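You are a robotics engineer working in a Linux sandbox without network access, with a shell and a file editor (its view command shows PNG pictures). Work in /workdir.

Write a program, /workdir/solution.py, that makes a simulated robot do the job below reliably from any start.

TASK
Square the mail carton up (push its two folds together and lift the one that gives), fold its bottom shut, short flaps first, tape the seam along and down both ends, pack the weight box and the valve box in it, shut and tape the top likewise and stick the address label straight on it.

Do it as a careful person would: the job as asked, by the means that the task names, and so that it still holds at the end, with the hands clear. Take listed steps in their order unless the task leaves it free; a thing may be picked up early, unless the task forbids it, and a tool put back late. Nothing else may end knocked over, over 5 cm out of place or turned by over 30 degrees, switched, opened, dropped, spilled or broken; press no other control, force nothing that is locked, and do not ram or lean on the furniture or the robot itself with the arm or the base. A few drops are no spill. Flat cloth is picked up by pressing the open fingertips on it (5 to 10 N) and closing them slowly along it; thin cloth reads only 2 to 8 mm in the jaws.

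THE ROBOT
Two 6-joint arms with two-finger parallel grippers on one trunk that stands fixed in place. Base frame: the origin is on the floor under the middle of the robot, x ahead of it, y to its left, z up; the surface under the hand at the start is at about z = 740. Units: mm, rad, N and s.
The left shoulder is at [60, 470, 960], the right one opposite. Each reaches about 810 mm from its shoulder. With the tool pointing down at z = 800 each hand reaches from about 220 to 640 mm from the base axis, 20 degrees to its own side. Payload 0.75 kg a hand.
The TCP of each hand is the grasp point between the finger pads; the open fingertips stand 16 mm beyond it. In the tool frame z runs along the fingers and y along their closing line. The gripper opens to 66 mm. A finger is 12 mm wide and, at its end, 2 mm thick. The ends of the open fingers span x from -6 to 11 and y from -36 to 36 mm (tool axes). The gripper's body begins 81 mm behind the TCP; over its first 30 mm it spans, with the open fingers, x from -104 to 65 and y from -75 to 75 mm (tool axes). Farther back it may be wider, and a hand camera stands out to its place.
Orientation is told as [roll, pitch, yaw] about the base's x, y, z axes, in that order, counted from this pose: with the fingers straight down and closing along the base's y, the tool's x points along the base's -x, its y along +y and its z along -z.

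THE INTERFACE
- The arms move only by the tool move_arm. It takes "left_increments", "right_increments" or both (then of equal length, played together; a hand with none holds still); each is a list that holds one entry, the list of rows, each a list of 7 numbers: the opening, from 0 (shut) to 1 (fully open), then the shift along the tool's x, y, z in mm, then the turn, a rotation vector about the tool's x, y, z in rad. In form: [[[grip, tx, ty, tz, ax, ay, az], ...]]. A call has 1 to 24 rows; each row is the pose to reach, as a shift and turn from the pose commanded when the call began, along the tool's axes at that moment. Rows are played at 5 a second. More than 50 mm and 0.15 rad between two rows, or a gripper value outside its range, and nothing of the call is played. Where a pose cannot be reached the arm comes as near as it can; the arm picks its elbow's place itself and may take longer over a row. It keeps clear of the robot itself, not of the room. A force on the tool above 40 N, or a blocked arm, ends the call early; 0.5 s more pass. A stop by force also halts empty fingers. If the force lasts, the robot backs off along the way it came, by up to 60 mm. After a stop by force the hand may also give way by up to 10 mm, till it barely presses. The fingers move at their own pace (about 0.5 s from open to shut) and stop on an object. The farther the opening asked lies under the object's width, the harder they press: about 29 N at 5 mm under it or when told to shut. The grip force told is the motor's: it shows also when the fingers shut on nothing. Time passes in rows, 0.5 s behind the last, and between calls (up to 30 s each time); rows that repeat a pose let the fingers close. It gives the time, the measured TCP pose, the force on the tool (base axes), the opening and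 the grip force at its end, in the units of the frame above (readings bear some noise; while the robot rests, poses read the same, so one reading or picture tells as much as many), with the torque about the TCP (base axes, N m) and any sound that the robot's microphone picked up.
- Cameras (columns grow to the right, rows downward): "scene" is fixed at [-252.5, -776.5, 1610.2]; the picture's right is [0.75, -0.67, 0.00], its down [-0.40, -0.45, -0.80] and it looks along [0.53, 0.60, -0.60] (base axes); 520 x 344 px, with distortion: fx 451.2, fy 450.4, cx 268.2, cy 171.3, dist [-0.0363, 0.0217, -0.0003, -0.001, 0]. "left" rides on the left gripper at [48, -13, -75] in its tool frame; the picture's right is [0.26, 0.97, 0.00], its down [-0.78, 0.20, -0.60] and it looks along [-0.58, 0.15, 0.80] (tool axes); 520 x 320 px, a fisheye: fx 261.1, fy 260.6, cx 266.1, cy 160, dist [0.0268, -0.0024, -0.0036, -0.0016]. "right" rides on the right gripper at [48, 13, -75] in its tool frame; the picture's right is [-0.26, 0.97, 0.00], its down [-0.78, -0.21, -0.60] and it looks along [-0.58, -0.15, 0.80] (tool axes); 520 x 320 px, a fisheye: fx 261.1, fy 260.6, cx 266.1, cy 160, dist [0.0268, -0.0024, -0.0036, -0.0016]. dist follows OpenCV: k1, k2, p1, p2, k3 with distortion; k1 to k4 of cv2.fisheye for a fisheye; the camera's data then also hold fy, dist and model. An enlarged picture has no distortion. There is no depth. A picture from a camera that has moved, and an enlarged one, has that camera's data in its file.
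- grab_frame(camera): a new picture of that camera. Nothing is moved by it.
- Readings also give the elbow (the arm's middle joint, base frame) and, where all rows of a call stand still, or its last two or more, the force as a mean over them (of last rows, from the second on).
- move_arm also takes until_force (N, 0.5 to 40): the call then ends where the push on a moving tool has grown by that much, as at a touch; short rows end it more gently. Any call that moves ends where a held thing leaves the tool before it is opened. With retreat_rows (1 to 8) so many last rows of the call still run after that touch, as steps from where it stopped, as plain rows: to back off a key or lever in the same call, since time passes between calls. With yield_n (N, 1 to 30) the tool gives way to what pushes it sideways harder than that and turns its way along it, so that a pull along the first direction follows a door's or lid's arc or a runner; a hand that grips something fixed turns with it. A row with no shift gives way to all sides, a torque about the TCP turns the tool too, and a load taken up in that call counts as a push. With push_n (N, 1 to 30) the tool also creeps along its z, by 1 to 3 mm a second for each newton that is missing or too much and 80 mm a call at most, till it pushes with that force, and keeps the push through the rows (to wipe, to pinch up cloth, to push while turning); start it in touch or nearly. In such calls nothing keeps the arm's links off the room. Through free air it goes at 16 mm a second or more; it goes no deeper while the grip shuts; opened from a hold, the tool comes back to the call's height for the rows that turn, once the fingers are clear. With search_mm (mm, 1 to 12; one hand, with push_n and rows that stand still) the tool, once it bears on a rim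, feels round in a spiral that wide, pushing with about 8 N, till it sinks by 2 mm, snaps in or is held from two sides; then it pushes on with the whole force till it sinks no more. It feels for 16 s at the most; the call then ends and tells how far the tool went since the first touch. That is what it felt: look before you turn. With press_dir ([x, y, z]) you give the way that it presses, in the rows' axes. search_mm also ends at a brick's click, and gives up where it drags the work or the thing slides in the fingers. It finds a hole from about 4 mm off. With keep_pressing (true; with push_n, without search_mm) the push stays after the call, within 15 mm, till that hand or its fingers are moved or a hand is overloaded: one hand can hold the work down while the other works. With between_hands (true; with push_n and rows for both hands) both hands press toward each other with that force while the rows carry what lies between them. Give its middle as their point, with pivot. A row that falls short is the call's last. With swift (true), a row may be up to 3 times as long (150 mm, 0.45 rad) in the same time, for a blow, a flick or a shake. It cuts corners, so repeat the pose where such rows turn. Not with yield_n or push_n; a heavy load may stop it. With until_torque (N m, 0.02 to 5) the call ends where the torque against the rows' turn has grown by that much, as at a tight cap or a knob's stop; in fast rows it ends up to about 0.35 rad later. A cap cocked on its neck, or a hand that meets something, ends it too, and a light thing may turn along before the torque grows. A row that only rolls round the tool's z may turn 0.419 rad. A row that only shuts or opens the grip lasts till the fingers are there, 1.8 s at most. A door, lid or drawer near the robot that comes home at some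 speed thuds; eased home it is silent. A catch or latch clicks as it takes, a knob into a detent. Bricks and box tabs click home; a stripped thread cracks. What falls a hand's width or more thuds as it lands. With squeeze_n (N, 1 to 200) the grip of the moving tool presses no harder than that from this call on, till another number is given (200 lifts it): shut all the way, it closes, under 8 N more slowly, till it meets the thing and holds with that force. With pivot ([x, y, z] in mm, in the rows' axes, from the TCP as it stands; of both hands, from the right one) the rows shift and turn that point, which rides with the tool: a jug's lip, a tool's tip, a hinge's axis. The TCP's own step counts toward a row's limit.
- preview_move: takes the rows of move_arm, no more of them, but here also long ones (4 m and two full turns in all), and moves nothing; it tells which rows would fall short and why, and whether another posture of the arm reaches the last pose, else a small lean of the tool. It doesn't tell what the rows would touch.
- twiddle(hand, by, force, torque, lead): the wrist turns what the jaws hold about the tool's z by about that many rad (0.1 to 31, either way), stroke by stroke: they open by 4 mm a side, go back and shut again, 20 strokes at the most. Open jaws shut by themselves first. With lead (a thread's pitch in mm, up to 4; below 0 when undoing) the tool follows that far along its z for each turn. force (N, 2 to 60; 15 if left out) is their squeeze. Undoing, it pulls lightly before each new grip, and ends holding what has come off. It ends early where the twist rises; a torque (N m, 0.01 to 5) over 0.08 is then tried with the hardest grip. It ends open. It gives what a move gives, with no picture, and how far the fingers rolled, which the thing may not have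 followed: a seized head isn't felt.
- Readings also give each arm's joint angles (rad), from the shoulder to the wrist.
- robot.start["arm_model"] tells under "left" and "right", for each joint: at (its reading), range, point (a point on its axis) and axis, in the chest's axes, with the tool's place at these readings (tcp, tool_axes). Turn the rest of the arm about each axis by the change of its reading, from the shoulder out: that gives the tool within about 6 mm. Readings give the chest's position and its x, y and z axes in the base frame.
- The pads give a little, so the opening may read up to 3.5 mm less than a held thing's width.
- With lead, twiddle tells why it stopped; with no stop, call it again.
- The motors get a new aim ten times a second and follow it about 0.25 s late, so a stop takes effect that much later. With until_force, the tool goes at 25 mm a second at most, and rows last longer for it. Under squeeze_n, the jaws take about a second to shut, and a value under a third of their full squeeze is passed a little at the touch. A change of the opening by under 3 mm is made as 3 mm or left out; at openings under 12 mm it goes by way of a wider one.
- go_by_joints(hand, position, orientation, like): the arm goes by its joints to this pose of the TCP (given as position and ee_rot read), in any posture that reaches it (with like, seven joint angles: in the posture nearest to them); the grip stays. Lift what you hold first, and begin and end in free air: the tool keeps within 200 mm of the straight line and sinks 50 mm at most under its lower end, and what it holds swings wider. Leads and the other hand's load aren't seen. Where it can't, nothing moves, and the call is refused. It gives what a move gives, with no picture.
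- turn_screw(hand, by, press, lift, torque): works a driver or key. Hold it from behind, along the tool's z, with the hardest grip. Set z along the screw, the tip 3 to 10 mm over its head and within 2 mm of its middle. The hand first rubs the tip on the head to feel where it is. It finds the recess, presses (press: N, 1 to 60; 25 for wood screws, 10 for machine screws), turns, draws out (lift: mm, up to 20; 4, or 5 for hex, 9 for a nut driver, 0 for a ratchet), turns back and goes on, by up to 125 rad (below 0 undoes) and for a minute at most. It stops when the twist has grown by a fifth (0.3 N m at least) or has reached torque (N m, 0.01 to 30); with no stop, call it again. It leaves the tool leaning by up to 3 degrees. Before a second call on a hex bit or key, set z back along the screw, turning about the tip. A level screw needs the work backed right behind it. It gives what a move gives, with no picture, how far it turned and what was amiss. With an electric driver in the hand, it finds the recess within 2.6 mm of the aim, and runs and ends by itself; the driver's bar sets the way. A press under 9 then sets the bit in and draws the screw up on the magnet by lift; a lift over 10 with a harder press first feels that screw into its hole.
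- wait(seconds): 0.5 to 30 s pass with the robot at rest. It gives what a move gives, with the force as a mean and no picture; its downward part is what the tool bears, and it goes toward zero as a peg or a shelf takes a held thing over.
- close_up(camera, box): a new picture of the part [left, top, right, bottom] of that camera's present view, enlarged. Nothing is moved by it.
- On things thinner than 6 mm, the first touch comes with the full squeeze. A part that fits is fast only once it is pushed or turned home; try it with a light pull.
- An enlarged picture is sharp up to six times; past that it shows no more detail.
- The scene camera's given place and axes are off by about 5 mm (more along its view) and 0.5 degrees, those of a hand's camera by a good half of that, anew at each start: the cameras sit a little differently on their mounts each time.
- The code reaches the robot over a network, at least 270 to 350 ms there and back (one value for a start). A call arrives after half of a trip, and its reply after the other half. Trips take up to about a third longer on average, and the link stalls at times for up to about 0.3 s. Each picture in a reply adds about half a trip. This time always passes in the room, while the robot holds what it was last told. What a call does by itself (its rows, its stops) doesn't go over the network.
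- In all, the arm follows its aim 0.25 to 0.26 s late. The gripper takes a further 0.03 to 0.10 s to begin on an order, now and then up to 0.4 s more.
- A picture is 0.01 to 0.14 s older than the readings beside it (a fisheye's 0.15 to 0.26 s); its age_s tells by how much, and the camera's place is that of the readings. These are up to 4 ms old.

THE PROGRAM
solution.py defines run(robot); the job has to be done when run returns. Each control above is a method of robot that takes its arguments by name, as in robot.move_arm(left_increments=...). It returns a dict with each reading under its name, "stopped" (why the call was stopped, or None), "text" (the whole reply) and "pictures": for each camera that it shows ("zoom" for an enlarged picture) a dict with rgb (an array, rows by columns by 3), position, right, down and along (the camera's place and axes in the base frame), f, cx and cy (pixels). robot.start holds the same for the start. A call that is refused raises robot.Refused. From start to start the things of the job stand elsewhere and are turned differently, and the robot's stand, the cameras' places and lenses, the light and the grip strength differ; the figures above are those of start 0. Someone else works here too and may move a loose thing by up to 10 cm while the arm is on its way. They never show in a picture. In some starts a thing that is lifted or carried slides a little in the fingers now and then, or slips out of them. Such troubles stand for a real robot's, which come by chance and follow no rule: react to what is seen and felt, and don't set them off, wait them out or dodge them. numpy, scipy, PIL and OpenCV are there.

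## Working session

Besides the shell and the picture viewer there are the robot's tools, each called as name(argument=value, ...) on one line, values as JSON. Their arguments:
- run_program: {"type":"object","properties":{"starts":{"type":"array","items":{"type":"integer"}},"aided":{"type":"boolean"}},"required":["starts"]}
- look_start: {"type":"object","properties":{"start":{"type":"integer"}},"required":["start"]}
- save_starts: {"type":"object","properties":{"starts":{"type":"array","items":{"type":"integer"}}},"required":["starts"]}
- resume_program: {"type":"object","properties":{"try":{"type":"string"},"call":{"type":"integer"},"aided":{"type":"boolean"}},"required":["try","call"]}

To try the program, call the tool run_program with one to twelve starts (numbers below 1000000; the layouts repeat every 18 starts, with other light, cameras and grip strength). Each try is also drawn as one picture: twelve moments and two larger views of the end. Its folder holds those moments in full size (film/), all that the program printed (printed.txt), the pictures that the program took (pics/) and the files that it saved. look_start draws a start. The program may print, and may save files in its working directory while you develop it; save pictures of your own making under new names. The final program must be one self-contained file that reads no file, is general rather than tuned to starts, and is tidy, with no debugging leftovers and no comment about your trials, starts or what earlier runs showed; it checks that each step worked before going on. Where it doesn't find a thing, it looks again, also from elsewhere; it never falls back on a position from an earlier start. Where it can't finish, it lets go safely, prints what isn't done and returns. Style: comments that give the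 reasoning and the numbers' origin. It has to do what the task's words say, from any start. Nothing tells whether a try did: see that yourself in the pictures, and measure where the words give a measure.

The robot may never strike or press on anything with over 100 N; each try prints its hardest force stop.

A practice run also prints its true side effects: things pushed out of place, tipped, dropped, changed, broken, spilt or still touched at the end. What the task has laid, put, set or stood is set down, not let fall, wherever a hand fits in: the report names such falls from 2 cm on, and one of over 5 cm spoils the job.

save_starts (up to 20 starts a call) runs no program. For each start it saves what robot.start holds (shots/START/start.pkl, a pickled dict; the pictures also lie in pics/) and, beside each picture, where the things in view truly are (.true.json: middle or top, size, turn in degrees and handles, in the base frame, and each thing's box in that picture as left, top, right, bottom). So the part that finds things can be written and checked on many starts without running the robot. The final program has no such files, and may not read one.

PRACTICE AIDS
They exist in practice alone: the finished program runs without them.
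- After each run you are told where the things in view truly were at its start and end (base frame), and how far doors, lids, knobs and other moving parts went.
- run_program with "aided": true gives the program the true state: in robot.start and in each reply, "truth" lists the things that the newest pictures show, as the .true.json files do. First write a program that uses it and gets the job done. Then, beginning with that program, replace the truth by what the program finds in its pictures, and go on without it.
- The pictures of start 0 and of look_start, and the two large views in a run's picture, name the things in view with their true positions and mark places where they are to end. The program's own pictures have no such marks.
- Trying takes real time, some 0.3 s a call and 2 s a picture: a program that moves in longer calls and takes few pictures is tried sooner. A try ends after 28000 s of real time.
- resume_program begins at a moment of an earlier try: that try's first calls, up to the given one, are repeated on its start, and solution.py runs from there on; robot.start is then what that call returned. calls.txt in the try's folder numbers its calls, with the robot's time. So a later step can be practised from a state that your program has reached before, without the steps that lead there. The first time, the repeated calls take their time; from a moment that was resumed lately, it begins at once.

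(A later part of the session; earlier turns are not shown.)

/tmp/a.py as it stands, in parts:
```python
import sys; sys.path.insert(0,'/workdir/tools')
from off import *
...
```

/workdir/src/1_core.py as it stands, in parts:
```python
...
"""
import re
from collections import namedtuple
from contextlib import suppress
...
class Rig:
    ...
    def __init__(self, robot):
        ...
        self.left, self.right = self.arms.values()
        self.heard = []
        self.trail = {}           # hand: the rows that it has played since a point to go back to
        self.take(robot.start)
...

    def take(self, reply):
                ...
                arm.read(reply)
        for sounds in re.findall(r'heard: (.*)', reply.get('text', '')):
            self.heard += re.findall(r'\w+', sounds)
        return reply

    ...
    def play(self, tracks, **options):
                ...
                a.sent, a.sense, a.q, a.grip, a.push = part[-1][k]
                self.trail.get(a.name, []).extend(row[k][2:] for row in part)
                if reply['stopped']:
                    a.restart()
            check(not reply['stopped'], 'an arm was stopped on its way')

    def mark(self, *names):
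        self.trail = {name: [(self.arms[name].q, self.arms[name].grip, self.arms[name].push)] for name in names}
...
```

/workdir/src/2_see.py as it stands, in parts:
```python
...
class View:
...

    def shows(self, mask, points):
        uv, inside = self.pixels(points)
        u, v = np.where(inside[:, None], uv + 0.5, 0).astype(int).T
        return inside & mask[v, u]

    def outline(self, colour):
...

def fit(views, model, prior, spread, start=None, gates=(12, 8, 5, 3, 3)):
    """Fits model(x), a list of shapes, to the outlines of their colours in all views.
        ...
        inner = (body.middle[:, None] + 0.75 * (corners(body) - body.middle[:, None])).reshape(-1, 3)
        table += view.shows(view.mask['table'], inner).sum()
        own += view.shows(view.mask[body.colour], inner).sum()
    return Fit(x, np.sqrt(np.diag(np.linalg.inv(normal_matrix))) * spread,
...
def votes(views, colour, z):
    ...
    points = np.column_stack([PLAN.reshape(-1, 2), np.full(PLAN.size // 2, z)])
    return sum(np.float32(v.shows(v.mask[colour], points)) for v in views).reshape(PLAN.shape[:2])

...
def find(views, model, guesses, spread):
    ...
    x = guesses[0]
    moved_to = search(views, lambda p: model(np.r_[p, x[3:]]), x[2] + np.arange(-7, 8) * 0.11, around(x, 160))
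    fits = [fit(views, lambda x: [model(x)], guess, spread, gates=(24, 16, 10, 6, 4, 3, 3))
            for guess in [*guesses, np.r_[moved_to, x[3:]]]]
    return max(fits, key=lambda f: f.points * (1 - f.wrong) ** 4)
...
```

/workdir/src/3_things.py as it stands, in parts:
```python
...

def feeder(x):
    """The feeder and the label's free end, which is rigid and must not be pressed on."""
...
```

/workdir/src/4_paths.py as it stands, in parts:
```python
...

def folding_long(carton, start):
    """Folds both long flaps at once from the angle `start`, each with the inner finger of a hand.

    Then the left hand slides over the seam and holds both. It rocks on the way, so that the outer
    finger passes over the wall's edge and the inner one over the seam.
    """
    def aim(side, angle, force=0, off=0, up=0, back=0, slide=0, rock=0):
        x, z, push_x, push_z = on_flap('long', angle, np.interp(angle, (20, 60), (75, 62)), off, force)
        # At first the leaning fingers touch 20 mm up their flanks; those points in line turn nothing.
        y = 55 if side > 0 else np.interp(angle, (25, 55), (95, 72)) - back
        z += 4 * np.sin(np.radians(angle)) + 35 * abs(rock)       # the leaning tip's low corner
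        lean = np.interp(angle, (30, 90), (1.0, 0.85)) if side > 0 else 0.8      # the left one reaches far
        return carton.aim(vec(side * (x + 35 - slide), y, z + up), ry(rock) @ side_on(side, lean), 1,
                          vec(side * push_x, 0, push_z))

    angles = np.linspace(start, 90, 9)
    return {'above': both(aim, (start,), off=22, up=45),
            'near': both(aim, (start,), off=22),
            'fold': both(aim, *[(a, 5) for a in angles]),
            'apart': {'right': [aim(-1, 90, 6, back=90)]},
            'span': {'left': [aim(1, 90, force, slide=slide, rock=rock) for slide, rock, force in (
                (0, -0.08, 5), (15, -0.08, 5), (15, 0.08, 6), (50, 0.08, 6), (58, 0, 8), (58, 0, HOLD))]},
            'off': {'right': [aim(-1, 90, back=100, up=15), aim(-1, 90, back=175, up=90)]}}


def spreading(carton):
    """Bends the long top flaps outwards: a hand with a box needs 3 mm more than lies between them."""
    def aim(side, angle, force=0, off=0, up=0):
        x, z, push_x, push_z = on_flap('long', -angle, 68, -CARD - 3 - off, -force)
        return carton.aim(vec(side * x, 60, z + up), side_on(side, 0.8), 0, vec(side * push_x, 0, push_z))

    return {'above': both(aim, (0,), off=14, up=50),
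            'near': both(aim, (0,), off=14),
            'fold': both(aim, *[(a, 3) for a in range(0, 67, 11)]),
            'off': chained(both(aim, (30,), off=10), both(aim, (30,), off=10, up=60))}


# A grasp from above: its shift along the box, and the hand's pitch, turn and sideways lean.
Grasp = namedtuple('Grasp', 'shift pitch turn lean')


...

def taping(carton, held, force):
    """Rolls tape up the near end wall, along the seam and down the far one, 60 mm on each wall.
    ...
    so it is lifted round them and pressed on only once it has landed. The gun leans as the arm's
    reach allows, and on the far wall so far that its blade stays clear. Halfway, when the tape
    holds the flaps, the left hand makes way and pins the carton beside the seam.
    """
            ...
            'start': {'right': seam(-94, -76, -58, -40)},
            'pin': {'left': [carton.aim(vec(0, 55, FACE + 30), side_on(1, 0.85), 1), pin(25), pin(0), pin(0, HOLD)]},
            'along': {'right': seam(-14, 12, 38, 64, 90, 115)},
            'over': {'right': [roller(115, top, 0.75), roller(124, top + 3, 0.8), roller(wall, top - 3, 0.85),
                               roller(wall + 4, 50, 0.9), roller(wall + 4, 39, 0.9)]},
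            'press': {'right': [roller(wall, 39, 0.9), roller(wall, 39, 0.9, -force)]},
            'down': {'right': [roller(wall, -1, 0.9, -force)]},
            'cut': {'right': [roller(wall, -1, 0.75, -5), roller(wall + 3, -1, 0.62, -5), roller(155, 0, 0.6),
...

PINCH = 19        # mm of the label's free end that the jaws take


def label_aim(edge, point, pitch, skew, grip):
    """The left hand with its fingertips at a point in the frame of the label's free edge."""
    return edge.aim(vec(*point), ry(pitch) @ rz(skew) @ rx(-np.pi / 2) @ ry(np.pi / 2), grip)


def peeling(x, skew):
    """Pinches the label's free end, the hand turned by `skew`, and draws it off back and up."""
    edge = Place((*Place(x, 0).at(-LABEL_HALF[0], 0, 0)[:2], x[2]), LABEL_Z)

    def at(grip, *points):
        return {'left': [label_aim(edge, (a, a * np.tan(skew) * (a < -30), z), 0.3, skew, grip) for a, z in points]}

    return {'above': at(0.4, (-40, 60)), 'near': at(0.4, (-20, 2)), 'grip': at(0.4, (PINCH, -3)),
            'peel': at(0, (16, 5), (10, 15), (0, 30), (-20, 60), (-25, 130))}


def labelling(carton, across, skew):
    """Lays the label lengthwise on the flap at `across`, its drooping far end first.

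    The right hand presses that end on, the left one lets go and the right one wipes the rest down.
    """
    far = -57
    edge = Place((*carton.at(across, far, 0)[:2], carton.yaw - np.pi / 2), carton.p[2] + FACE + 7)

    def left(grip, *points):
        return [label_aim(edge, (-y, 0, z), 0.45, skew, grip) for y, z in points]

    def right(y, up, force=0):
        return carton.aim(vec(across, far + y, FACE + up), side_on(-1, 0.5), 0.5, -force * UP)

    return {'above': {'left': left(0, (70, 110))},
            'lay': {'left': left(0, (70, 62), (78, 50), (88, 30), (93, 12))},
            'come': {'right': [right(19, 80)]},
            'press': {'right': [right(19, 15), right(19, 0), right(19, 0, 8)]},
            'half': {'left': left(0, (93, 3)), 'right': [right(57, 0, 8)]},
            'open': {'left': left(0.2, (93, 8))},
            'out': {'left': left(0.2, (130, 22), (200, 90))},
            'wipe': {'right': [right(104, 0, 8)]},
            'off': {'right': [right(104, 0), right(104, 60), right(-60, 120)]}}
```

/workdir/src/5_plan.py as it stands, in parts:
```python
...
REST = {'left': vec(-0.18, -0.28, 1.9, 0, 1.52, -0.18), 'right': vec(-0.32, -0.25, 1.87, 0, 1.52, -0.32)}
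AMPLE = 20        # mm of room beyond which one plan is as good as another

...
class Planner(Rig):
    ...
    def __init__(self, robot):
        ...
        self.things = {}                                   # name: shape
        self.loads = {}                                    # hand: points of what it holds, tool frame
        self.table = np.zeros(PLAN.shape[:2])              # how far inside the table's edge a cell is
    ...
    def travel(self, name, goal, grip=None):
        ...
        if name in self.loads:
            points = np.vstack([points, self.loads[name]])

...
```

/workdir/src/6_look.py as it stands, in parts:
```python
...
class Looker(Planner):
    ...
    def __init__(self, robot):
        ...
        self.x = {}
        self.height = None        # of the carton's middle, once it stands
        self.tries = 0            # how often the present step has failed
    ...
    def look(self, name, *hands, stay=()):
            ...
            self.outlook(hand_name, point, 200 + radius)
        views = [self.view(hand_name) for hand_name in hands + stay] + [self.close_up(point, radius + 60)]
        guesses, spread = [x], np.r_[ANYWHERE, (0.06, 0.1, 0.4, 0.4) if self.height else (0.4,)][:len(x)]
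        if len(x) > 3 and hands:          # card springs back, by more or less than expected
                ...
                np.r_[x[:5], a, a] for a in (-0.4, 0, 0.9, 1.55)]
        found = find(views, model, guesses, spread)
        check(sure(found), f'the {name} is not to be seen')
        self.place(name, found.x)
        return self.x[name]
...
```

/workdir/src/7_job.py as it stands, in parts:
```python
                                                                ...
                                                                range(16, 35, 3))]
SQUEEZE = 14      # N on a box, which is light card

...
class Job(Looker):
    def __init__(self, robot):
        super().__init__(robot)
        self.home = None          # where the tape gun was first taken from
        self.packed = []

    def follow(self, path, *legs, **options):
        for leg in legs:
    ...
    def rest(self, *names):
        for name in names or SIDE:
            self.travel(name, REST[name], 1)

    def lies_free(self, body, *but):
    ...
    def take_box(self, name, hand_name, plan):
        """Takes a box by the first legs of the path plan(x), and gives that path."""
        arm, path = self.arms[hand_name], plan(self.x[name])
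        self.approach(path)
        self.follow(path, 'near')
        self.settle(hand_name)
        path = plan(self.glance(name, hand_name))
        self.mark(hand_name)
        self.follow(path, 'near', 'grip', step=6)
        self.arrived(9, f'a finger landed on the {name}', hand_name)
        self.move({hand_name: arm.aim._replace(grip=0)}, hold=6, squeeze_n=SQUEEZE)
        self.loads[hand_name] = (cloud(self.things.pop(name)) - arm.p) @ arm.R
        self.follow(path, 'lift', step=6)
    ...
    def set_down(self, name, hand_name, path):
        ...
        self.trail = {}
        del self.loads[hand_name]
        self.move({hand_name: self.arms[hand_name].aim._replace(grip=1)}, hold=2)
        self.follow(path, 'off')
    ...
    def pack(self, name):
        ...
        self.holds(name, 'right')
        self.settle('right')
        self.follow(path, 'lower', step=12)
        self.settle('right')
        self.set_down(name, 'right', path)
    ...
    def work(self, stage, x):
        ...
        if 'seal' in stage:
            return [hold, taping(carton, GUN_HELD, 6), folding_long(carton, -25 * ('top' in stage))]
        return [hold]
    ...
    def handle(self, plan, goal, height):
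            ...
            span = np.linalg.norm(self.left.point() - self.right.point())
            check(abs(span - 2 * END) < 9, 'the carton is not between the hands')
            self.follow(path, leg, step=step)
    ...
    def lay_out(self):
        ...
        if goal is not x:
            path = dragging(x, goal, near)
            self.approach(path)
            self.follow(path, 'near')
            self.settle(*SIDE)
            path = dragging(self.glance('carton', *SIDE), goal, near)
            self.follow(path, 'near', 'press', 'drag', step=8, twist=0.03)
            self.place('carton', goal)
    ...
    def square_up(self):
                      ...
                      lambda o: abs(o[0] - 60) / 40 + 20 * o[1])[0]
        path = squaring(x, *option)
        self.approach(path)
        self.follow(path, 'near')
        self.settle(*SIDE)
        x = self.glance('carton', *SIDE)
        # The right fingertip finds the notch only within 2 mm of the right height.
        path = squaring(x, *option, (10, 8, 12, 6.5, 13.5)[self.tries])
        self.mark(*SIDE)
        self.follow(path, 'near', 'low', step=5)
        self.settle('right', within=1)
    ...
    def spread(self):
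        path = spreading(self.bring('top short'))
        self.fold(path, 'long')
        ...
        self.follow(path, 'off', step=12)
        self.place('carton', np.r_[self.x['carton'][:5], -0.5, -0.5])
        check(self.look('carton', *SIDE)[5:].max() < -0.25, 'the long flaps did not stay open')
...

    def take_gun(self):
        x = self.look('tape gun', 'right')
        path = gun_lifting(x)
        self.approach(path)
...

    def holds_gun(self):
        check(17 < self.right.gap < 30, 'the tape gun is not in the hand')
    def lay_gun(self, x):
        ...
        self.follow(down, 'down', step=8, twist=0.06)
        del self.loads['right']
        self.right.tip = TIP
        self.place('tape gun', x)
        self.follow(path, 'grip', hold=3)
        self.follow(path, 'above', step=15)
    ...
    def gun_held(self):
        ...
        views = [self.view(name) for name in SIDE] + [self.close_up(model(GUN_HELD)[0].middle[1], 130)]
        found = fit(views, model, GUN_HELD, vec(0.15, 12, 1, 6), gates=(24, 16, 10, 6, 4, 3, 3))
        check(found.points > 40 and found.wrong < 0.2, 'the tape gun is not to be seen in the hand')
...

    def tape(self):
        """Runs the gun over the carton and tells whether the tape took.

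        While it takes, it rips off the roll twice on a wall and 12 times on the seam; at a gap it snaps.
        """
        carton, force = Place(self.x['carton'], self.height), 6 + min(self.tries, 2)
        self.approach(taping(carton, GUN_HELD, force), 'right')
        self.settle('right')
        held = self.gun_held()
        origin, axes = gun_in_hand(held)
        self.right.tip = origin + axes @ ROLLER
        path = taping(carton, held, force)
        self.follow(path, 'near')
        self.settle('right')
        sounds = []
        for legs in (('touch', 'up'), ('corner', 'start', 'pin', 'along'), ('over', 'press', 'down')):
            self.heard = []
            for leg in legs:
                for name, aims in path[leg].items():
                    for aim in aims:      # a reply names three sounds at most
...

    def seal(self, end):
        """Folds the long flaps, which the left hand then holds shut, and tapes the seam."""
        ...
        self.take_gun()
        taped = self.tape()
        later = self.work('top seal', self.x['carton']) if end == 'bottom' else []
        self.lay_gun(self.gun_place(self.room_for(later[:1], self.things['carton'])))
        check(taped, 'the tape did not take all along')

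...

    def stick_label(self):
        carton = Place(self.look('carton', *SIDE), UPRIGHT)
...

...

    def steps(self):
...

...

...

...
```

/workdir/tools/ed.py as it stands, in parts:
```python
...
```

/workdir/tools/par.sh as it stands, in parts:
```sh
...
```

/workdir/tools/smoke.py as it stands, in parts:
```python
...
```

```bash
cd /workdir/tools && cat > /tmp/e1.py <<'EOF'
import sys; sys.path.insert(0,'/workdir/tools')
from ed import *
# ---- core: a stop re-bases both arms
sub('1_core.py','''                self.trail.get(a.name, []).extend(row[k][2:] for row in part)
                if reply['stopped']:
                    a.restart()
            check(not reply['stopped'], 'an arm was stopped on its way')
''','''                self.trail.get(a.name, []).extend(row[k][2:] for row in part)
            if reply['stopped']:
                for a in self.arms.values():
                    a.restart()
                raise Trouble('an arm was stopped on its way')
''')
# ---- long flaps
between('4_paths.py','def folding_long(','# A grasp from above','''def folding_long(carton, start):
    """Folds both long flaps at once from the angle `start`, each with the inner finger of a hand.

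    The leaning fingers first touch the flaps' edges with their flanks, and stick there; with the
    tips 50 mm past each other those two points are in line and do not turn the carton. Then the
    left hand walks over the seam, rocking from one finger to the other, and holds both flaps.
    """
    def aim(side, angle, force=0, off=0, up=0, back=0):
        x, z, push_x, push_z = on_flap('long', angle, np.interp(angle, (0, 20, 60), (FLAP, 75, 62)), 0, force)
        flank, a = np.interp(angle, (0, 20), (1, 0)), np.radians(max(angle, 0))
        x, z = x + 6 * flank + off * np.cos(a), z - 13 * flank + (off + 4) * np.sin(a)
        lean = np.interp(angle, (30, 90), (1.0, 0.85)) if side > 0 else 0.8      # the left one reaches far
        return carton.aim(vec(side * (x + 35), 75 - 25 * side - back, z + up), side_on(side, lean), 1,
                          vec(side * push_x, 0, push_z))

    def stand(finger, x, grip, rock, force=5):
        tip = TIP + (0, finger * (33 * grip + 2), 0)
        return carton.aim(vec(x, 50, DEEP['long'] + CARD + 4), ry(rock) @ side_on(1, 0.85), grip, -force * UP, tip)

    grips = (1, 0.8, 0.6, 0.4, 0.2)
    return {'above': both(aim, (start,), off=14, up=45),
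            'near': both(aim, (start,), off=14),
            'fold': both(aim, *[(a, 5) for a in np.linspace(start, 90, 9)]),
            'apart': {'right': [aim(-1, 90, 6, back=115)]},
            'span': {'left': [stand(-1, 22, grip, -0.1) for grip in grips] + [stand(1, 39, grip, 0.12) for grip in grips[::-1]]
                     + [stand(1, 37, 1, 0, 8), stand(1, 37, 1, 0, HOLD)]},
            'off': {'right': [aim(-1, 90, back=125, up=15), aim(-1, 90, back=200, up=90)]}}


def spreading(carton, most=45):
    """Bends the long top flaps outwards: a hand with a box needs 3 mm more than lies between them."""
    def aim(side, angle, force=0, off=0, up=0):
        x, z, push_x, push_z = on_flap('long', -angle, 68, -CARD - 3 - off, -force)
        return carton.aim(vec(side * x, 60, z + up), side_on(side, 0.8), 0, vec(side * push_x, 0, push_z))

    return {'above': both(aim, (0,), off=14, up=50),
            'near': both(aim, (0,), off=14),
            'fold': both(aim, *[(a, 3) for a in np.linspace(0, most, 6)]),
            'off': chained(both(aim, (20,), off=10), both(aim, (20,), off=10, up=60))}


''')
EOF
python3 /tmp/e1.py && cat /tmp/a.py | head -50
```

```text
import sys; sys.path.insert(0,'/workdir/tools')
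from off import *
c=Place(vec(400,-200,0),UPRIGHT)
for name,base in (('weight box',TABLE+CARD),('valve box',TABLE+CARD+36)):
    path=packing(name,vec(285,0,0),c,base)
    o=[]
    for a in (0,-10,-15,-20,-25,-30,-40):
        body=standing(np.r_[400,-200,0,0,0,np.radians(a),np.radians(a)],UPRIGHT)
        d=min(distance(p.p+hand('right',1)[1]@p.R.T,body) for p in sampled(path['off']['right']))
        o.append((a,round(d)))
    print(name,o)
def label_held(x):
    """skew, across, along, droop, droop"""
    p,R=vec(0,0,0),EYE; blocks=[]
    for bend in (0,*x[3:5]):
        R=R@ry(bend); blocks.append((p+19*R[:,0],R,(19.5,39,0.3))); p=p+38*R[:,0]
    G=(rz(x[0])@rx(-np.pi/2)@ry(np.pi/2)).T
    return shape(blocks,TIP-G@vec(PINCH+x[2],x[1],0),G,'white')
ims=[]
for s,ns in ((0,(681,682,683)),(3,(719,720,721)),(8,(633,634,635))):
    V,M,T=load(f'074_start{s}',ns=ns); arm=M['left']; t=[v.truth.get('address label') for v in V]; t=[k for k in t if k][0]
    model=lambda x:[moved(label_held(x),arm.p,arm.R)]
    for views in ([V[0],V[2]],[V[0]],[V[2]]):
        fs=[fit(views,model,vec(k,0,0,.25,.25),vec(.3,8,8,.25,.25),gates=(24,16,10,6,4,3,3)) for k in (-.4,0,.4)]; f=max(fs,key=lambda f:f.points)
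        b=model(f.x)[0]; ax=b.axes[1][:,1]
        print(s,len(views),D(f.x[0]).round(1),f.x[1:3],D(f.x[3:]),'n',f.points,'w%.2f'%f.wrong,'sig',D(f.sigma[0]).round(2),f.sigma[1:3],'mid',b.middle[1],t['centre'],'yaw',D(np.arctan2(ax[1],ax[0])).round(1),t['yaw'])
        if len(views)==2: ims+=[overlay(V[0],[b]),overlay(V[2],[b])]
mont(ims,2,0.8)
```

```bash
cd /workdir/tools && cat > /tmp/b.py <<'EOF'
import sys; sys.path.insert(0,'/workdir/tools')
from unf import *
def tape_shades(views, carton):
    along = (np.arange(18) - 8.5) * 20.5
    wall = np.abs(along) > END
    normals = np.where(wall[:, None], np.outer(np.sign(along), carton.R[:, 1]), UP)
    out=[]
    for view in views:
        def shade(*across):
            rows = []
            for x, s in product(across, (-4, 4)):
                points = np.array([carton.at(x, np.clip(y, -END, END), FACE - max(abs(y) - END, 0)) for y in along + s])
                facing = (unit(view.place()[0] - points) * normals).sum(1) > 0.2
                u, v = np.clip(view.pixels(points)[0] + 0.5, 0, (view.hue.shape[1]-1, view.hue.shape[0]-1)).astype(int).T
                rows.append(np.where(facing & view.shows(view.mask['card'] | view.mask['yellow'], points), view.hue[v, u, 1], np.nan))
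            return np.mean(rows,0)
        out.append(shade(-13,13)-np.fmax(shade(-42,-36),shade(36,42)))
    return np.array(out)
for run,ns in (('074_start0',(580,581,582)),('074_start0',(694,695,696)),('074_start3',(732,733,734)),('074_start8',(646,647,648)),('073_start3',(271,272,273)),('073_start3',(197,198,199))):
    V,M,T=load(run,ns=ns); new={}
    for v in V: new.update(v.truth)
    try: p,R=kpose(new)
    except Exception as e: print(run,ns,'nok'); continue
    y=R[:,1]; x=np.r_[p[:2],shortest(np.arctan2(-y[0],y[1])),0,[1.57]*3]; h=UPRIGHT if p[2]<830 else BOTTOM_UP
    f=fit(V,lambda x:[standing(x,h)],x,np.r_[ANYWHERE,.05,.01,.01,.01])
    print(run,ns)
    for v,r in zip(V,tape_shades(V,Place(f.x,h))): print('  %-6s'%v.cam,' '.join('   .' if np.isnan(k) else '%4d'%(100*k) for k in r))
EOF
python3 /tmp/b.py
```

```text
074_start0 (580, 581, 582)
  left      .    .    .  -24    .    .    .    .    .    .    .    .    .    .  -24  -31  -32  -24
  right     .    .    .    .    .    .    .    .    .    .    .    .    .  -24  -27    .    .    .
  scene     .    .    .  -32  -32  -31  -29    .    .    .    .    .    .    .    .    .    .    .
074_start0 (694, 695, 696)
  left      .    .    .    .    .    .    .    .    .    .    .    .  -26  -20  -16  -29  -30  -27
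  right     .    .    .    .    .    .    .    .    .    .    .    .  -22  -21    .    .    .    .
  scene     .    .    .  -33  -32  -28    .    .    .    .    .    .    .    .    .    .    .    .
074_start3 (732, 733, 734)
  left      .    .    .    .  -32  -33    .    .    .    .    .    .    .    .    .  -29  -28  -28
  right     .    .    .    .    .    .    .    .    .    .    .    .    .    .    .    .    .    .
  scene     .    .    .  -19  -19  -17    .    .    .    .    .    .  -16  -17  -19    .    .    .
074_start8 (646, 647, 648)
  left      .    .    .    .  -54    .    .    .    .    .    .    .  -34  -28  -21  -22  -22  -23
  right     .    .    .    .    .  -35    .    .    .    .    .    .    .    .    .    .    .    .
  scene   -49    .    .    .    .    .    .    .    .    .    .    .    .    .    .    .    .    .
073_start3 (271, 272, 273)
  left      .    .    .    .    .    .    .    .    .    .    .    .    .    .    .    .  -28  -29
  right     .    .    .    .    .  -38    .    .  -37  -37  -38  -41    .    .    .    .    .    .
  scene     .    .    .  -20  -18  -17    .   -1    .    .    .    .    .    .    .    .    .    .
073_start3 (197, 198, 199)
  right     .    .    .    .    0    0    0    0    0    0    0   -1    .    .    .    .    .    .
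  left      .    .    .    .    .    .    .    .    .    .    0    .    0   -3   -1    .    .    .
  scene     .    .    .    0    0    0    0    0    0    0    0   -1    .    0    .    .    .    .
```

```bash
cd /workdir/tools && sed -i "s/view.shows(view.mask\['card'\] | view.mask\['yellow'\], points)/view.shows(view.hue[...,1] < -0.15, points)/" /tmp/b.py && python3 /tmp/b.py && python3 unf.py 074_start0 580,581,582 074_start8 646,647,648 073_start3 271,272,273
```

```text
074_start0 (580, 581, 582)
  left      .    .    .  -24  -45  -45  -45  -45  -48  -47  -46  -43  -38  -30  -24  -31  -32  -24
  right     .    .    .    .  -47  -51  -55  -56  -55  -52  -49  -41  -31  -24  -27    .    .    .
  scene     .    .    .  -32  -32  -31  -29    .    .    .    .    .    .    .    .    .    .    .
074_start0 (694, 695, 696)
  left      .    .    .  -22  -46  -44    .    .    .    .    .    .  -26  -20  -16  -29  -30  -27
  right     .    .    .  -49  -52  -53    .    .    .    .    .    .  -22  -21    .    .    .    .
  scene     .    .    .  -33  -32  -28    .    .    .    .    .    .    .    .    .    .    .    .
074_start3 (732, 733, 734)
  left      .    .    .    .  -32  -33    .    .    .    .    .    .  -47  -44  -38  -29  -28  -28
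  right     .    .    .    .  -64  -62    .    .    .    .    .    .  -34  -32  -34    .    .    .
  scene     .    .    .  -19  -19  -17    .    .    .    .    .    .  -16  -17  -19    .    .    .
074_start8 (646, 647, 648)
  left      .    .    .    .  -54  -51    .    .    .    .    .    .  -34  -28  -21  -22  -22  -23
  right     .    .    .  -44  -36  -35    .    .    .    .    .    .  -42    .    .    .    .    .
  scene   -49  -49  -51  -50  -51  -50    .    .    .    .    .    .  -50  -52    .    .    .    .
073_start3 (271, 272, 273)
  left      .    .    .    .  -62  -63  -61  -63  -63  -63  -59  -59  -57  -57  -59  -35  -28  -29
  right     .    .    .    .    .  -38  -42  -40  -37  -37  -38  -41  -46  -48  -56    .    .    .
  scene     .    .    .  -20  -18  -17    .   -1    .    .    .    .    .    .    .    .    .    .
073_start3 (197, 198, 199)
  right     .    .    .    .    0    0    0    0    0    0    0   -1    .    .    .    .    .    .
  left      .    .    .    .    .    .    .    .    .    .    0    .    0   -3   -1    .    .    .
  scene     .    .    .    0    0    0    0    0    0    0    0   -1    .    0    .    .    .    .
```

View /workdir/pics/m.png

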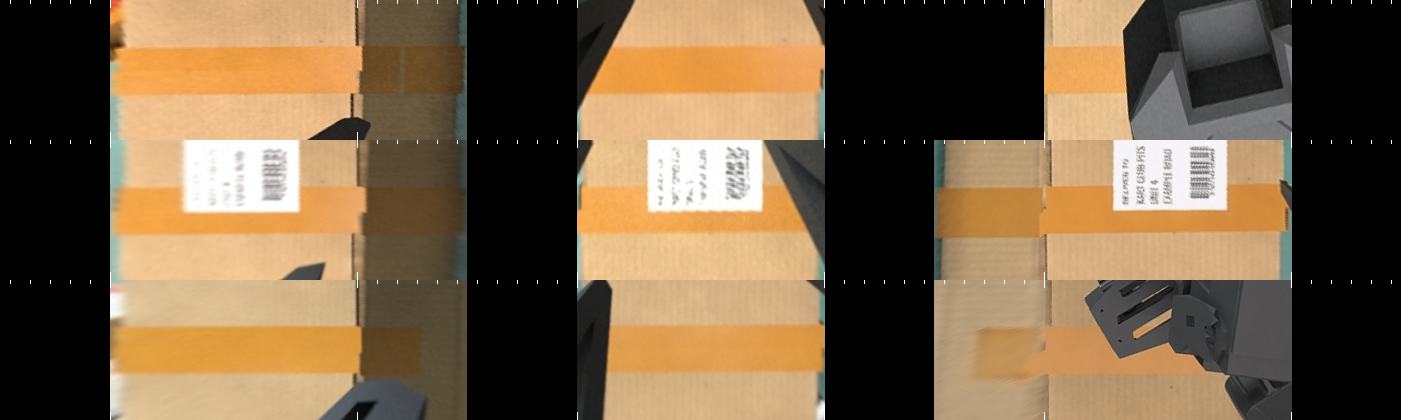

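```bash
cd /workdir/tools && cat > /tmp/e2.py <<'EOF'
import sys; sys.path.insert(0,'/workdir/tools')
from ed import *
# ---- core: no sounds
sub('1_core.py','import re\n','',"        self.heard = []\n",'',
'''        for sounds in re.findall(r'heard: (.*)', reply.get('text', '')):
            self.heard += re.findall(r'\\w+', sounds)
''','')
# ---- see: wider search for small things
sub('2_see.py','''    moved_to = search(views, lambda p: model(np.r_[p, x[3:]]), x[2] + np.arange(-7, 8) * 0.11, around(x, 160))
''','''    turns = np.arange(-7, 8) if len(x) > 3 else np.arange(-14, 15)      # a small thing may have spun
    moved_to = search(views, lambda p: model(np.r_[p, x[3:]]), x[2] + 0.11 * turns, around(x, 160))
''')
# ---- things
sub('3_things.py','''def feeder(x):''','''PINCH = 19        # mm of the label's free end that the jaws take


def pinching(skew):
    """Axes of a hand that pinches the label, in the label's frame."""
    return rz(skew) @ rx(-np.pi / 2) @ ry(np.pi / 2)


def label_held(x):
    """The label in the tool frame, by the hand's skew, its shift along and across, and two droops."""
    R, p, blocks = EYE, ZERO, []
    for droop in (0, *x[3:]):
        R = R @ ry(droop)
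        blocks.append((p + 19 * R[:, 0], R, (19.5, 39, 0.3)))
        p = p + 38 * R[:, 0]
    axes = pinching(x[0]).T
    return shape(blocks, TIP - axes @ vec(PINCH + x[1], x[2], 0), axes, 'white')


def feeder(x):''')
# ---- paths
between('4_paths.py','PINCH = 19','@@@' if 0 else None,'''def label_aim(edge, point, pitch, skew, grip):
    """The left hand with its fingertips at a point in the frame of the label's free edge."""
    return edge.aim(vec(*point), ry(pitch) @ pinching(skew), grip)


def peeling(x, skew):
    """Pinches the label's free end, the hand turned by `skew`, and draws it off back and up."""
    edge = Place((*Place(x, 0).at(-LABEL_HALF[0], 0, 0)[:2], x[2]), LABEL_Z)

    def at(grip, *points):
        return {'left': [label_aim(edge, (a, a * np.tan(skew) * (a < -30), z), 0.3, skew, grip) for a, z in points]}

    return {'above': at(0.4, (-40, 60)), 'near': at(0.4, (-20, 2)), 'grip': at(0.4, (PINCH, -3)),
            'lift': at(0, (16, 5), (10, 15), (0, 30), (-20, 60), (-25, 130))}


def labelling(carton, across, skew, deeper=0, aside=0):
    """Lays the label lengthwise on the flap at `across`, its drooping far end first.

    The right hand presses that end and the middle on, the left one lets go, and the right one
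    presses the last third. It dabs, since a wipe would drag the carton along.
    """
    far = -LABEL_HALF[0]
    edge = Place((*carton.at(across, far, 0)[:2], carton.yaw - np.pi / 2), carton.p[2] + FACE + 7)

    def left(grip, *points):
        return [label_aim(edge, (deeper - y, aside, z), 0.45, skew, grip) for y, z in points]

    def right(y, up, force=0):
        return carton.aim(vec(across, far + y, FACE + up), side_on(-1, 0.5), 0.5, -force * UP)

    return {'above': {'left': left(0, (70, 110))},
            'lay': {'left': left(0, (70, 62), (78, 50), (88, 30), (93, 12))},
            'come': {'right': [right(19, 80)]},
            'press': {'right': [right(19, 15), right(19, 0), right(19, 0, 8)]},
            'half': {'left': left(0, (93, 3)), 'right': [right(57, 0, 8)]},
            'open': {'left': left(0.2, (93, 8))},
            'out': {'left': left(0.2, (130, 22), (200, 90))},
            'dab': {'right': [right(57, 0), right(57, 14), right(97, 14), right(97, 0), right(97, 0, 8)]},
            'off': {'right': [right(97, 0), right(97, 60), right(-60, 120)]}}


''')
sub('4_paths.py','def taping(carton, held, force):','def taping(carton, held, force, tipped=0.9):',
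'''reach allows, and on the far wall so far that its blade stays clear. Halfway, when the tape
    holds the flaps, the left hand makes way and pins the carton beside the seam.''',
'''reach allows; on the far wall it must be `tipped` by 0.9 or more to keep its blade clear.
    Halfway, when the tape holds the flaps, the left hand makes way and pins the carton beside the seam.''',
'''roller(wall + 4, 50, 0.9), roller(wall + 4, 39, 0.9)]},
            'press': {'right': [roller(wall, 39, 0.9), roller(wall, 39, 0.9, -force)]},
            'down': {'right': [roller(wall, -1, 0.9, -force)]},''',
'''roller(wall + 4, 50, tipped), roller(wall + 4, 39, tipped)]},
            'press': {'right': [roller(wall, 39, tipped), roller(wall, 39, tipped, -force)]},
            'down': {'right': [roller(wall, -1, tipped, -force)]},''',
"carton.aim(vec(0, 55, FACE + 30), side_on(1, 0.85), 1)","carton.aim(vec(0, 50, FACE + 30), side_on(1, 0.85), 1)")
# ---- planner: loads know their name
sub('5_plan.py',"self.loads = {}                                    # hand: points of what it holds, tool frame",
"self.loads = {}                                    # hand: what it holds",
"            points = np.vstack([points, self.loads[name]])","            points = np.vstack([points, self.loads[name].points])",
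'''AMPLE = 20 ''','''Load = namedtuple('Load', 'name points')       # the points are in the tool frame
AMPLE = 20 ''')
# ---- looker
sub('6_look.py',"        self.height = None ","        self.views = []           # those of the last look\n        self.height = None ",
'''        views = [self.view(hand_name) for hand_name in hands + stay] + [self.close_up(point, radius + 60)]
''','''        self.views = [self.view(hand_name) for hand_name in hands + stay] + [self.close_up(point, radius + 60)]
''',"found = find(views, model, guesses, spread)\n        check(sure(found), f'the {name} is not to be seen')\n        self.place",
"found = find(self.views, model, guesses, spread)\n        check(sure(found), f'the {name} is not to be seen')\n        self.place")
s=open('/workdir/src/6_look.py').read().rstrip('\n')
s+='''

    def tape_lies(self):
        """Whether the strip is unbroken, as far as it can be seen: 60 mm on each wall and the seam.

        The tape's log ratio of blue to green is 0.16 or more under that of the card beside it.
        """
        carton = Place(self.x['carton'], self.height)
        self.outlook('right', carton.at(0, -190, 0), 330)
        carton = Place(self.look('carton', 'left', stay=('right',)), self.height)
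        along = (np.arange(18) - 8.5) * 20.5
        normals = np.where(np.abs(along[:, None]) > END, np.outer(np.sign(along), carton.R[:, 1]), UP)

        def shade(view, *across):
            rows = []
            for x, shift in product(across, (-4, 4)):
                points = np.array([carton.at(x, np.clip(y, -END, END), FACE - max(abs(y) - END, 0))
                                   for y in along + shift])
                ratio = view.sample(view.hue[..., 1], points)
                facing = (unit(view.place()[0] - points) * normals).sum(1) > 0.2
                rows.append(np.where(facing & (ratio < -0.15), ratio, np.nan))      # else something hides it
            return np.mean(rows, 0)

        contrast = np.fmin.reduce([shade(view, -13, 13) - np.fmax(shade(view, -42, -36), shade(view, 36, 42))
                                   for view in self.views])
        return (contrast < -0.08).sum() >= 12 and not (contrast >= -0.08).any()

'''
open('/workdir/src/6_look.py','w').write(s)
sub('2_see.py','''    def shows(self, mask, points):
        uv, inside = self.pixels(points)
        u, v = np.where(inside[:, None], uv + 0.5, 0).astype(int).T
        return inside & mask[v, u]
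''','''    def sample(self, layer, points):
        """A layer of the picture, such as a mask, where the points show; 0 outside the picture."""
        uv, inside = self.pixels(points)
        u, v = np.where(inside[:, None], uv + 0.5, 0).astype(int).T
        return inside * layer[v, u]
''',"view.shows(view.mask['table'], inner)","view.sample(view.mask['table'], inner)","view.shows(view.mask[body.colour], inner)","view.sample(view.mask[body.colour], inner)","v.shows(v.mask[colour], points)","v.sample(v.mask[colour], points)")
EOF
python3 /tmp/e2.py
```

```text
(no output)
```

```bash
cd /workdir/tools && cat > /tmp/e3.py <<'EOF'
import sys; sys.path.insert(0,'/workdir/tools')
from ed import *
J='7_job.py'
sub(J,'''        self.home = None          # where the tape gun was first taken from
''','''        self.home = None          # the tape gun's own place
        self.laid = None          # where it was last seen or laid down, unless it has slipped since
''',
'''            self.travel(name, REST[name], 1)
''','''            self.travel(name, REST[name], 0 if name in self.loads else 1)

    def close_in(self, name, plan, *hands):
        """Takes hands to the 'near' leg of the path plan(x), and gives that path as seen from there."""
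        path = plan(self.x[name])
        self.approach(path)
        if name == 'carton':      # the hands go down beside it
            self.glance(name, *hands)
        self.follow(path, 'near')
        self.settle(*hands)
        path = plan(self.glance(name, *hands))
        self.mark(*hands)
        return path

    def let_go(self, name):
        del self.loads[name]
        self.arms[name].tip = TIP
''',
'''        arm, path = self.arms[hand_name], plan(self.x[name])
        self.approach(path)
        self.follow(path, 'near')
        self.settle(hand_name)
        path = plan(self.glance(name, hand_name))
        self.mark(hand_name)
''','''        arm, path = self.arms[hand_name], self.close_in(name, plan, hand_name)
''',
"self.loads[hand_name] = (cloud(self.things.pop(name)) - arm.p) @ arm.R","self.loads[hand_name] = Load(name, (cloud(self.things.pop(name)) - arm.p) @ arm.R)",
"        del self.loads[hand_name]\n","        self.let_go(hand_name)\n",
'''        self.settle('right')
        self.follow(path, 'lower', step=12)''','''        self.settle('right')
        self.glance('carton', *SIDE)
        self.follow(path, 'lower', step=12)''',
'''        self.approach(path)
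        self.follow(path, 'near')
        self.settle(*SIDE)
        path = plan(self.glance('carton', *SIDE))
        self.mark(*SIDE)
''','''        path = self.close_in('carton', plan, *SIDE)
''',
"check(abs(span - 2 * END) < 9,","check(-9 < span - 2 * END < 20,",
'''            path = dragging(x, goal, near)
            self.approach(path)
            self.follow(path, 'near')
            self.settle(*SIDE)
            path = dragging(self.glance('carton', *SIDE), goal, near)
''','''            path = self.close_in('carton', lambda x: dragging(x, goal, near), *SIDE)
            self.trail = {}
''',
'''        path = squaring(x, *option)
        self.approach(path)
        self.follow(path, 'near')
        self.settle(*SIDE)
        x = self.glance('carton', *SIDE)
        # The right fingertip finds the notch only within 2 mm of the right height.
        path = squaring(x, *option, (10, 8, 12, 6.5, 13.5)[self.tries])
        self.mark(*SIDE)
''','''        # The right fingertip finds the notch only within 2 mm of the right height.
        path = self.close_in('carton', lambda x: squaring(x, *option, (10, 8, 12, 6.5, 13.5)[self.tries]), *SIDE)
        x = self.x['carton']
''',
'''        self.approach(path)
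        self.follow(path, 'near')
        self.settle(*SIDE)
        self.mark(*SIDE)
        self.follow(path, 'fold', step=7)''','''        self.approach(path)
        self.glance('carton', *SIDE)
        self.follow(path, 'near')
        self.settle(*SIDE)
        self.mark(*SIDE)
        self.follow(path, 'fold', step=7)''',
"path = spreading(self.bring('top short'))","path = spreading(self.bring('top short'), 45 + 5 * self.tries)",
"self.x['carton'][:5], -0.5, -0.5])","self.x['carton'][:5], -0.45, -0.45])",
"folding_long(carton, -25 * ('top' in stage))","folding_long(carton, -30 if 'top' in stage else -3)",
)
between(J,'    def take_gun(self):','    def holds_gun','''    def find_gun(self):
        """Looks at the gun. If someone else has moved it, its own place has moved along."""
        x = self.look('tape gun', 'right')
        if self.laid is not None and np.linalg.norm(x[:2] - self.laid[:2]) > 25:
            self.home = self.home + x - self.laid
        self.laid = x
        return x

    def take_gun(self):
        self.find_gun()
        path = self.close_in('tape gun', gun_lifting, 'right')
        self.follow(path, 'near', 'grip', step=6)
        self.arrived(9, 'a finger landed on the tape gun', 'right')
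        self.move({'right': self.right.aim._replace(grip=0)}, hold=6, squeeze_n=SQUEEZE)
        self.holds_gun()
        del self.things['tape gun']
        self.laid = None
        self.loads['right'] = Load('tape gun', cloud(moved(GUN_BULK, *gun_in_hand(GUN_HELD))))
        self.follow(path, 'lift', step=8, twist=0.06)
        self.move({'right': self.right.aim}, hold=4, squeeze_n=200)
        self.holds_gun()
        self.trail = {}

''')
sub(J,'''        del self.loads['right']
        self.right.tip = TIP
        self.place('tape gun', x)
''','''        self.let_go('right')
        self.place('tape gun', x)
        self.laid = x
''')
between(J,'    def tape(self):','    def seal(','''    def tape(self):
        carton, force = Place(self.x['carton'], self.height), 6 + min(self.tries, 2)
        self.approach(taping(carton, GUN_HELD, force), 'right')
        self.settle('right')
        held = self.gun_held()
        origin, axes = gun_in_hand(held)
        self.right.tip = origin + axes @ ROLLER
        paths = {tipped: taping(carton, held, force, tipped) for tipped in (0.9, 0.95, 1.0, 1.05)}
        path = paths[best(paths, lambda tipped, floor: self.judge([only(paths[tipped], 'press', 'down')], None, floor),
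                          lambda tipped: -20 * tipped, ample=6)[0]]
        self.follow(path, 'near')
        self.settle('right')
        self.follow(path, 'touch', 'up', 'corner', 'start', step=5)
        self.follow(path, 'pin', step=12)
        self.follow(path, 'along', 'over', 'press', 'down', step=5)
        self.follow(path, 'cut', step=8)
        self.follow(path, 'off')

''')
sub(J,"        taped = self.tape()\n","        self.tape()\n","check(taped, ","check(self.tape_lies(), ",
'''        x = self.look('tape gun', 'right')
        check(np.linalg.norm(x[:2] - self.home[:2]) < 40''','''        x = self.find_gun()
        check(np.linalg.norm(x[:2] - self.home[:2]) < 40''')
between(J,'    def stick_label(self):','    # ------------------------------------------------------------------------ the whole','''    def label_room(self, carton, across, skew, floor):
        return self.judge([labelling(carton, across, skew)], self.obstacles('carton'), floor)

    def take_label(self, carton):
        """Peels the label off with the hand turned so that it also reaches one of the flaps."""
        self.rest('right')
        x = self.look('label', 'left')

        def room(option, floor):
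            return min(self.judge([peeling(x, option[1])], self.obstacles('label'), floor),
                       self.label_room(carton, *option, floor))

        self.skew = best(product(LABEL_PLACES, np.arange(-6, 7) * 0.1), room, lambda o: 15 * abs(o[1]))[0][1]
        path = peeling(x, self.skew)
        self.approach(path)
        self.glance('label', 'left')
        self.follow(path, 'near', step=15)
        self.settle('left')
        self.follow(path, 'grip', step=5)
        self.move({'left': self.left.aim._replace(grip=0)}, hold=4, squeeze_n=200)
        self.loads['left'] = Load('label', cloud(label_held(vec(self.skew, 0, 0, 0.25, 0.25))))
        self.follow(path, 'lift', step=8)

    def label_in_hand(self):
        """The hand's skew on the label and its shift along and across it, as the right camera sees them."""
        self.outlook('right', self.left.point(), 260)
        self.glance('carton', 'right')
        views = [self.views[0], self.close_up(self.left.point(), 120)]
        found = max((fit(views, lambda x: [moved(label_held(x), self.left.p, self.left.R)],
                         vec(self.skew + turned, 0, 0, 0.25, 0.25), vec(0.3, 8, 8, 0.25, 0.25))
                     for turned in (0, -0.4, 0.4)), key=lambda f: f.points)
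        if found.points < 50:
            with suppress(Trouble):       # if it is still on the feeder, the pinch has missed
                self.glance('label')
                self.let_go('left')
            raise Trouble('the label is not to be seen in the hand')
        return found.x[:3]

    def stick_label(self):
        carton = Place(self.look('carton', 'right', stay=('left',)), UPRIGHT)
        if 'left' not in self.loads:
            self.take_label(carton)
        across = best(LABEL_PLACES, lambda across, floor: self.label_room(carton, across, self.skew, floor))[0]
        self.approach(labelling(carton, across, self.skew), 'left')
        self.settle('left')
        path = labelling(carton, across, *self.label_in_hand())
        self.follow(path, 'above', 'lay', step=5)
        self.approach(path, 'right')
        self.follow(path, 'press', step=10)
        self.follow(path, 'half', step=6)
        self.follow(path, 'open', hold=2)
        self.let_go('left')
        self.follow(path, 'out', 'dab', step=7)
        self.follow(path, 'off')

    def check_label(self):
        x = self.look('carton', *SIDE)
        guesses = [vec(*Place(x, 0).at(across, 0, 0)[:2], x[2] + np.pi / 2) for across in LABEL_PLACES]
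        found = find(self.views, partial(label, z=UPRIGHT + FACE + 2), guesses, ANYWHERE)
        check(sure(found) and np.linalg.norm(found.x[:2] - x[:2]) < 65, 'the label is not on the carton')
        check(abs(shortest(found.x[2] - guesses[0][2])) < 0.1, 'the label is askew')

''')
sub(J,"        self.packed = []\n","        self.packed = []\n        self.skew = 0             # how far the left hand is turned on the label\n",
"SQUEEZE = 14 ","LABEL_PLACES = (-42, 42)      # the middles of the two flaps, across the carton\nSQUEEZE = 14 ",
"[('find the things', self.survey),","[('find the things', self.begin),",
"                ('put the tape gun back', self.return_gun),\n","                ('put the tape gun back', self.return_gun),\n                ('see that the label sits straight', self.check_label),\n",
"    def steps(self):","    def begin(self):\n        self.survey()\n        self.home = self.laid = self.x['tape gun']\n\n    def steps(self):",
"        obstacles, load = self.obstacles(), self.loads.get(name)\n","        obstacles, load = self.obstacles(), self.loads[name].points if name in self.loads else None\n")
between(J,'    def recover(self):','    def attempt(','''    def recover(self):
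        """Puts down what is held and brings both hands to rest, as far as each part of that goes."""
        for name, load in list(self.loads.items()):
            if load.name != 'label' and self.arms[name].gap < 8:      # it has slipped out and lies below the hand
                self.x[load.name] = np.r_[self.arms[name].point(load.points.mean(0))[:2], self.x[load.name][2]]
                self.trail = {}
                self.let_go(name)
        with suppress(Trouble):
            self.retrace()
        for name in ('right', 'left'):
            if name in self.loads and self.arms[name].grip > 0:
                self.let_go(name)
            with suppress(Trouble):
                self.back_out(name)
        if 'right' in self.loads and self.loads['right'].name == 'tape gun':
            with suppress(Trouble):
                self.lay_gun(self.x['tape gun'])
        for name in set(self.x) - {*self.packed, *(load.name for load in self.loads.values())}:
            self.place(name, self.x[name])
        with suppress(Trouble):
            self.rest()

''')
sub('2_see.py','def fit(views, model, prior, spread, start=None, gates=(12, 8, 5, 3, 3)):','def fit(views, model, prior, spread, start=None, gates=(24, 16, 10, 6, 4, 3, 3)):',
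"guess, spread, gates=(24, 16, 10, 6, 4, 3, 3))\n            for guess","guess, spread) for guess")
sub(J,"vec(0.15, 12, 1, 6), gates=(24, 16, 10, 6, 4, 3, 3))","vec(0.15, 12, 1, 6))")
sub('hook.py',"r=tape(); spy.flush(); log('@ taped',r); return r","r=tape(); spy.flush(); return r",
"    rec=job.recover\n","""    wrap('tape_lies',lambda r:log('@ tape lies',r))
    def inhand(r):
        f=last[0]; log('@ label held',r if r is None else np.r_[D(r[0]),r[1:]],'skew',D(job.skew))
    wrap('label_in_hand',inhand)
    wrap('check_label',lambda r:log('@ label',np.r_[last[0].x[:2],D(last[0].x[2])],'n',last[0].points,'true',spy.truth['address label']['centre'],spy.truth['address label']['yaw'],'carton',spy.truth['mail carton']['yaw']))
    rec=job.recover
""")
s=open('/workdir/tools/dry2.py').read()
s=s.replace("s.loads[h]])","s.loads[h].points])").replace("    def gun_held(s): return GUN_HELD\n","    def gun_held(s): return GUN_HELD\n    def tape_lies(s): s.outlook('right',Place(s.x['carton'],s.height).at(0,-190,0),330); s.look('carton','left'); return True\n    def label_in_hand(s): s.outlook('right',s.left.point(),260); return s.skew,0,0\n    def check_label(s): s.look('carton',*SIDE)\n")
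s=s.replace("J.cur=None;","J.cur=None; J.home=J.laid=J.x['tape gun'];")
open('/workdir/tools/dry2.py','w').write(s)
EOF
python3 /tmp/e3.py && python3 mk.py && python3 smoke.py && time ./par.sh dry2.py 17 -- 0 3 8 5 | cut -c1-900
```

```text
Stop: first call move_arm
L 0 cpu 34 robot 1132 s  |4: B>400,-186,25 |6: B>410,-214,28 gun[ 0 -40] gun[ 0 -80] l:hand=2@seal r:hand=2@seal r:slack=4@tape |7: U>400,-193,25 |9: w[285  0  0] g0,0.15,0,0 b0 u10 r12 |10: v[285  0  0] g0,0.15,0,0 b0 u10 r12 |12: U>420,-200,28 gun[0 0] l:hand=2@seal r:hand=2@seal
L 3 cpu 34 robot 1082 s  |1: w[365 260  0] g45,0.4,3.1,0 b0 u10 r12 |2: drag[350 -90  0] |4: B>400,-186,25 r:slack=5@handle |6: B>410,-207,28 gun[0 0] l:hand=2@seal r:hand=2@seal r:slack=1@tape |7: U>400,-200,25 |9: w[285  0  0] g0,0.15,0,0 b0 u10 r12 |10: v[285  0  0] g0,0.15,0,0 b0 u10 r12 |12: gun[0 0] l:hand=2@seal r:hand=2@seal r:slack=3@tape
L 8 cpu 96 robot 1095 s  |3: (20, 0.4) |4: B>400,-179,25 |6: B>400,-214,28 gun[0 0] l:hand=2@seal r:hand=2@seal r:slack=3@tape |7: U>400,-193,25 |9: w[315 15  0] g0,0.15,0,0 b0 u10 r12 |10: v[300 15 57] g0,0.15,0,0 b0 u10 r12 |12: U>420,-200,28 gun[0 0] l:hand=2@seal r:hand=2@seal
L 5 cpu 31 robot 1040 s  |4: B>400,-186,25 |6: B>410,-214,28 gun[ 0 -20] l:hand=2@seal r:hand=2@seal |7: U>400,-200,25 |9: w[285  0 57] g0,0.15,0,0 b0 u10 r12 |10: v[285  0 57] g0,0.15,0,0 b0 u10 r12 |12: gun[0 0] l:hand=2@seal r:hand=2@seal r:slack=2@tape
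real	2m11.724s
user	3m14.610s
sys	0m0.371s
```

```bash
cd /workdir/tools && cat > /tmp/c.py <<'EOF'
import sys; sys.path.insert(0,'/workdir/tools')
from off import *
c=Place(vec(0,0,0),0); path=folding_long(c,-3); cur={}
for leg,t in path.items():
    o=[]
    for k in range(len(next(iter(t.values())))):
        for h in t: cur[h]=t[h][k]
        l,r=cur['left'],cur['right']; P=l.p+hand('left',round(l.grip,1))[1]@l.R.T; B=moved(hand('right',round(r.grip,1))[0],r.p,r.R)
        d=np.array([distance(p[None],B) for p in P]); i=d.argmin(); o.append('%d%s'%(d[i],hand('left',round(l.grip,1))[1][i].astype(int) if d[i]<15 else ''))
    print(leg,*o)
EOF
python3 /tmp/c.py
```

```text
above 156
near 156
fold 129 92 60 40 29 22 15 6[-15 -57 -32] 2[-15 -57 -32]
apart 68
span 67 67 67 67 67 68 61 57 55 56 55 55
off 67 160
```

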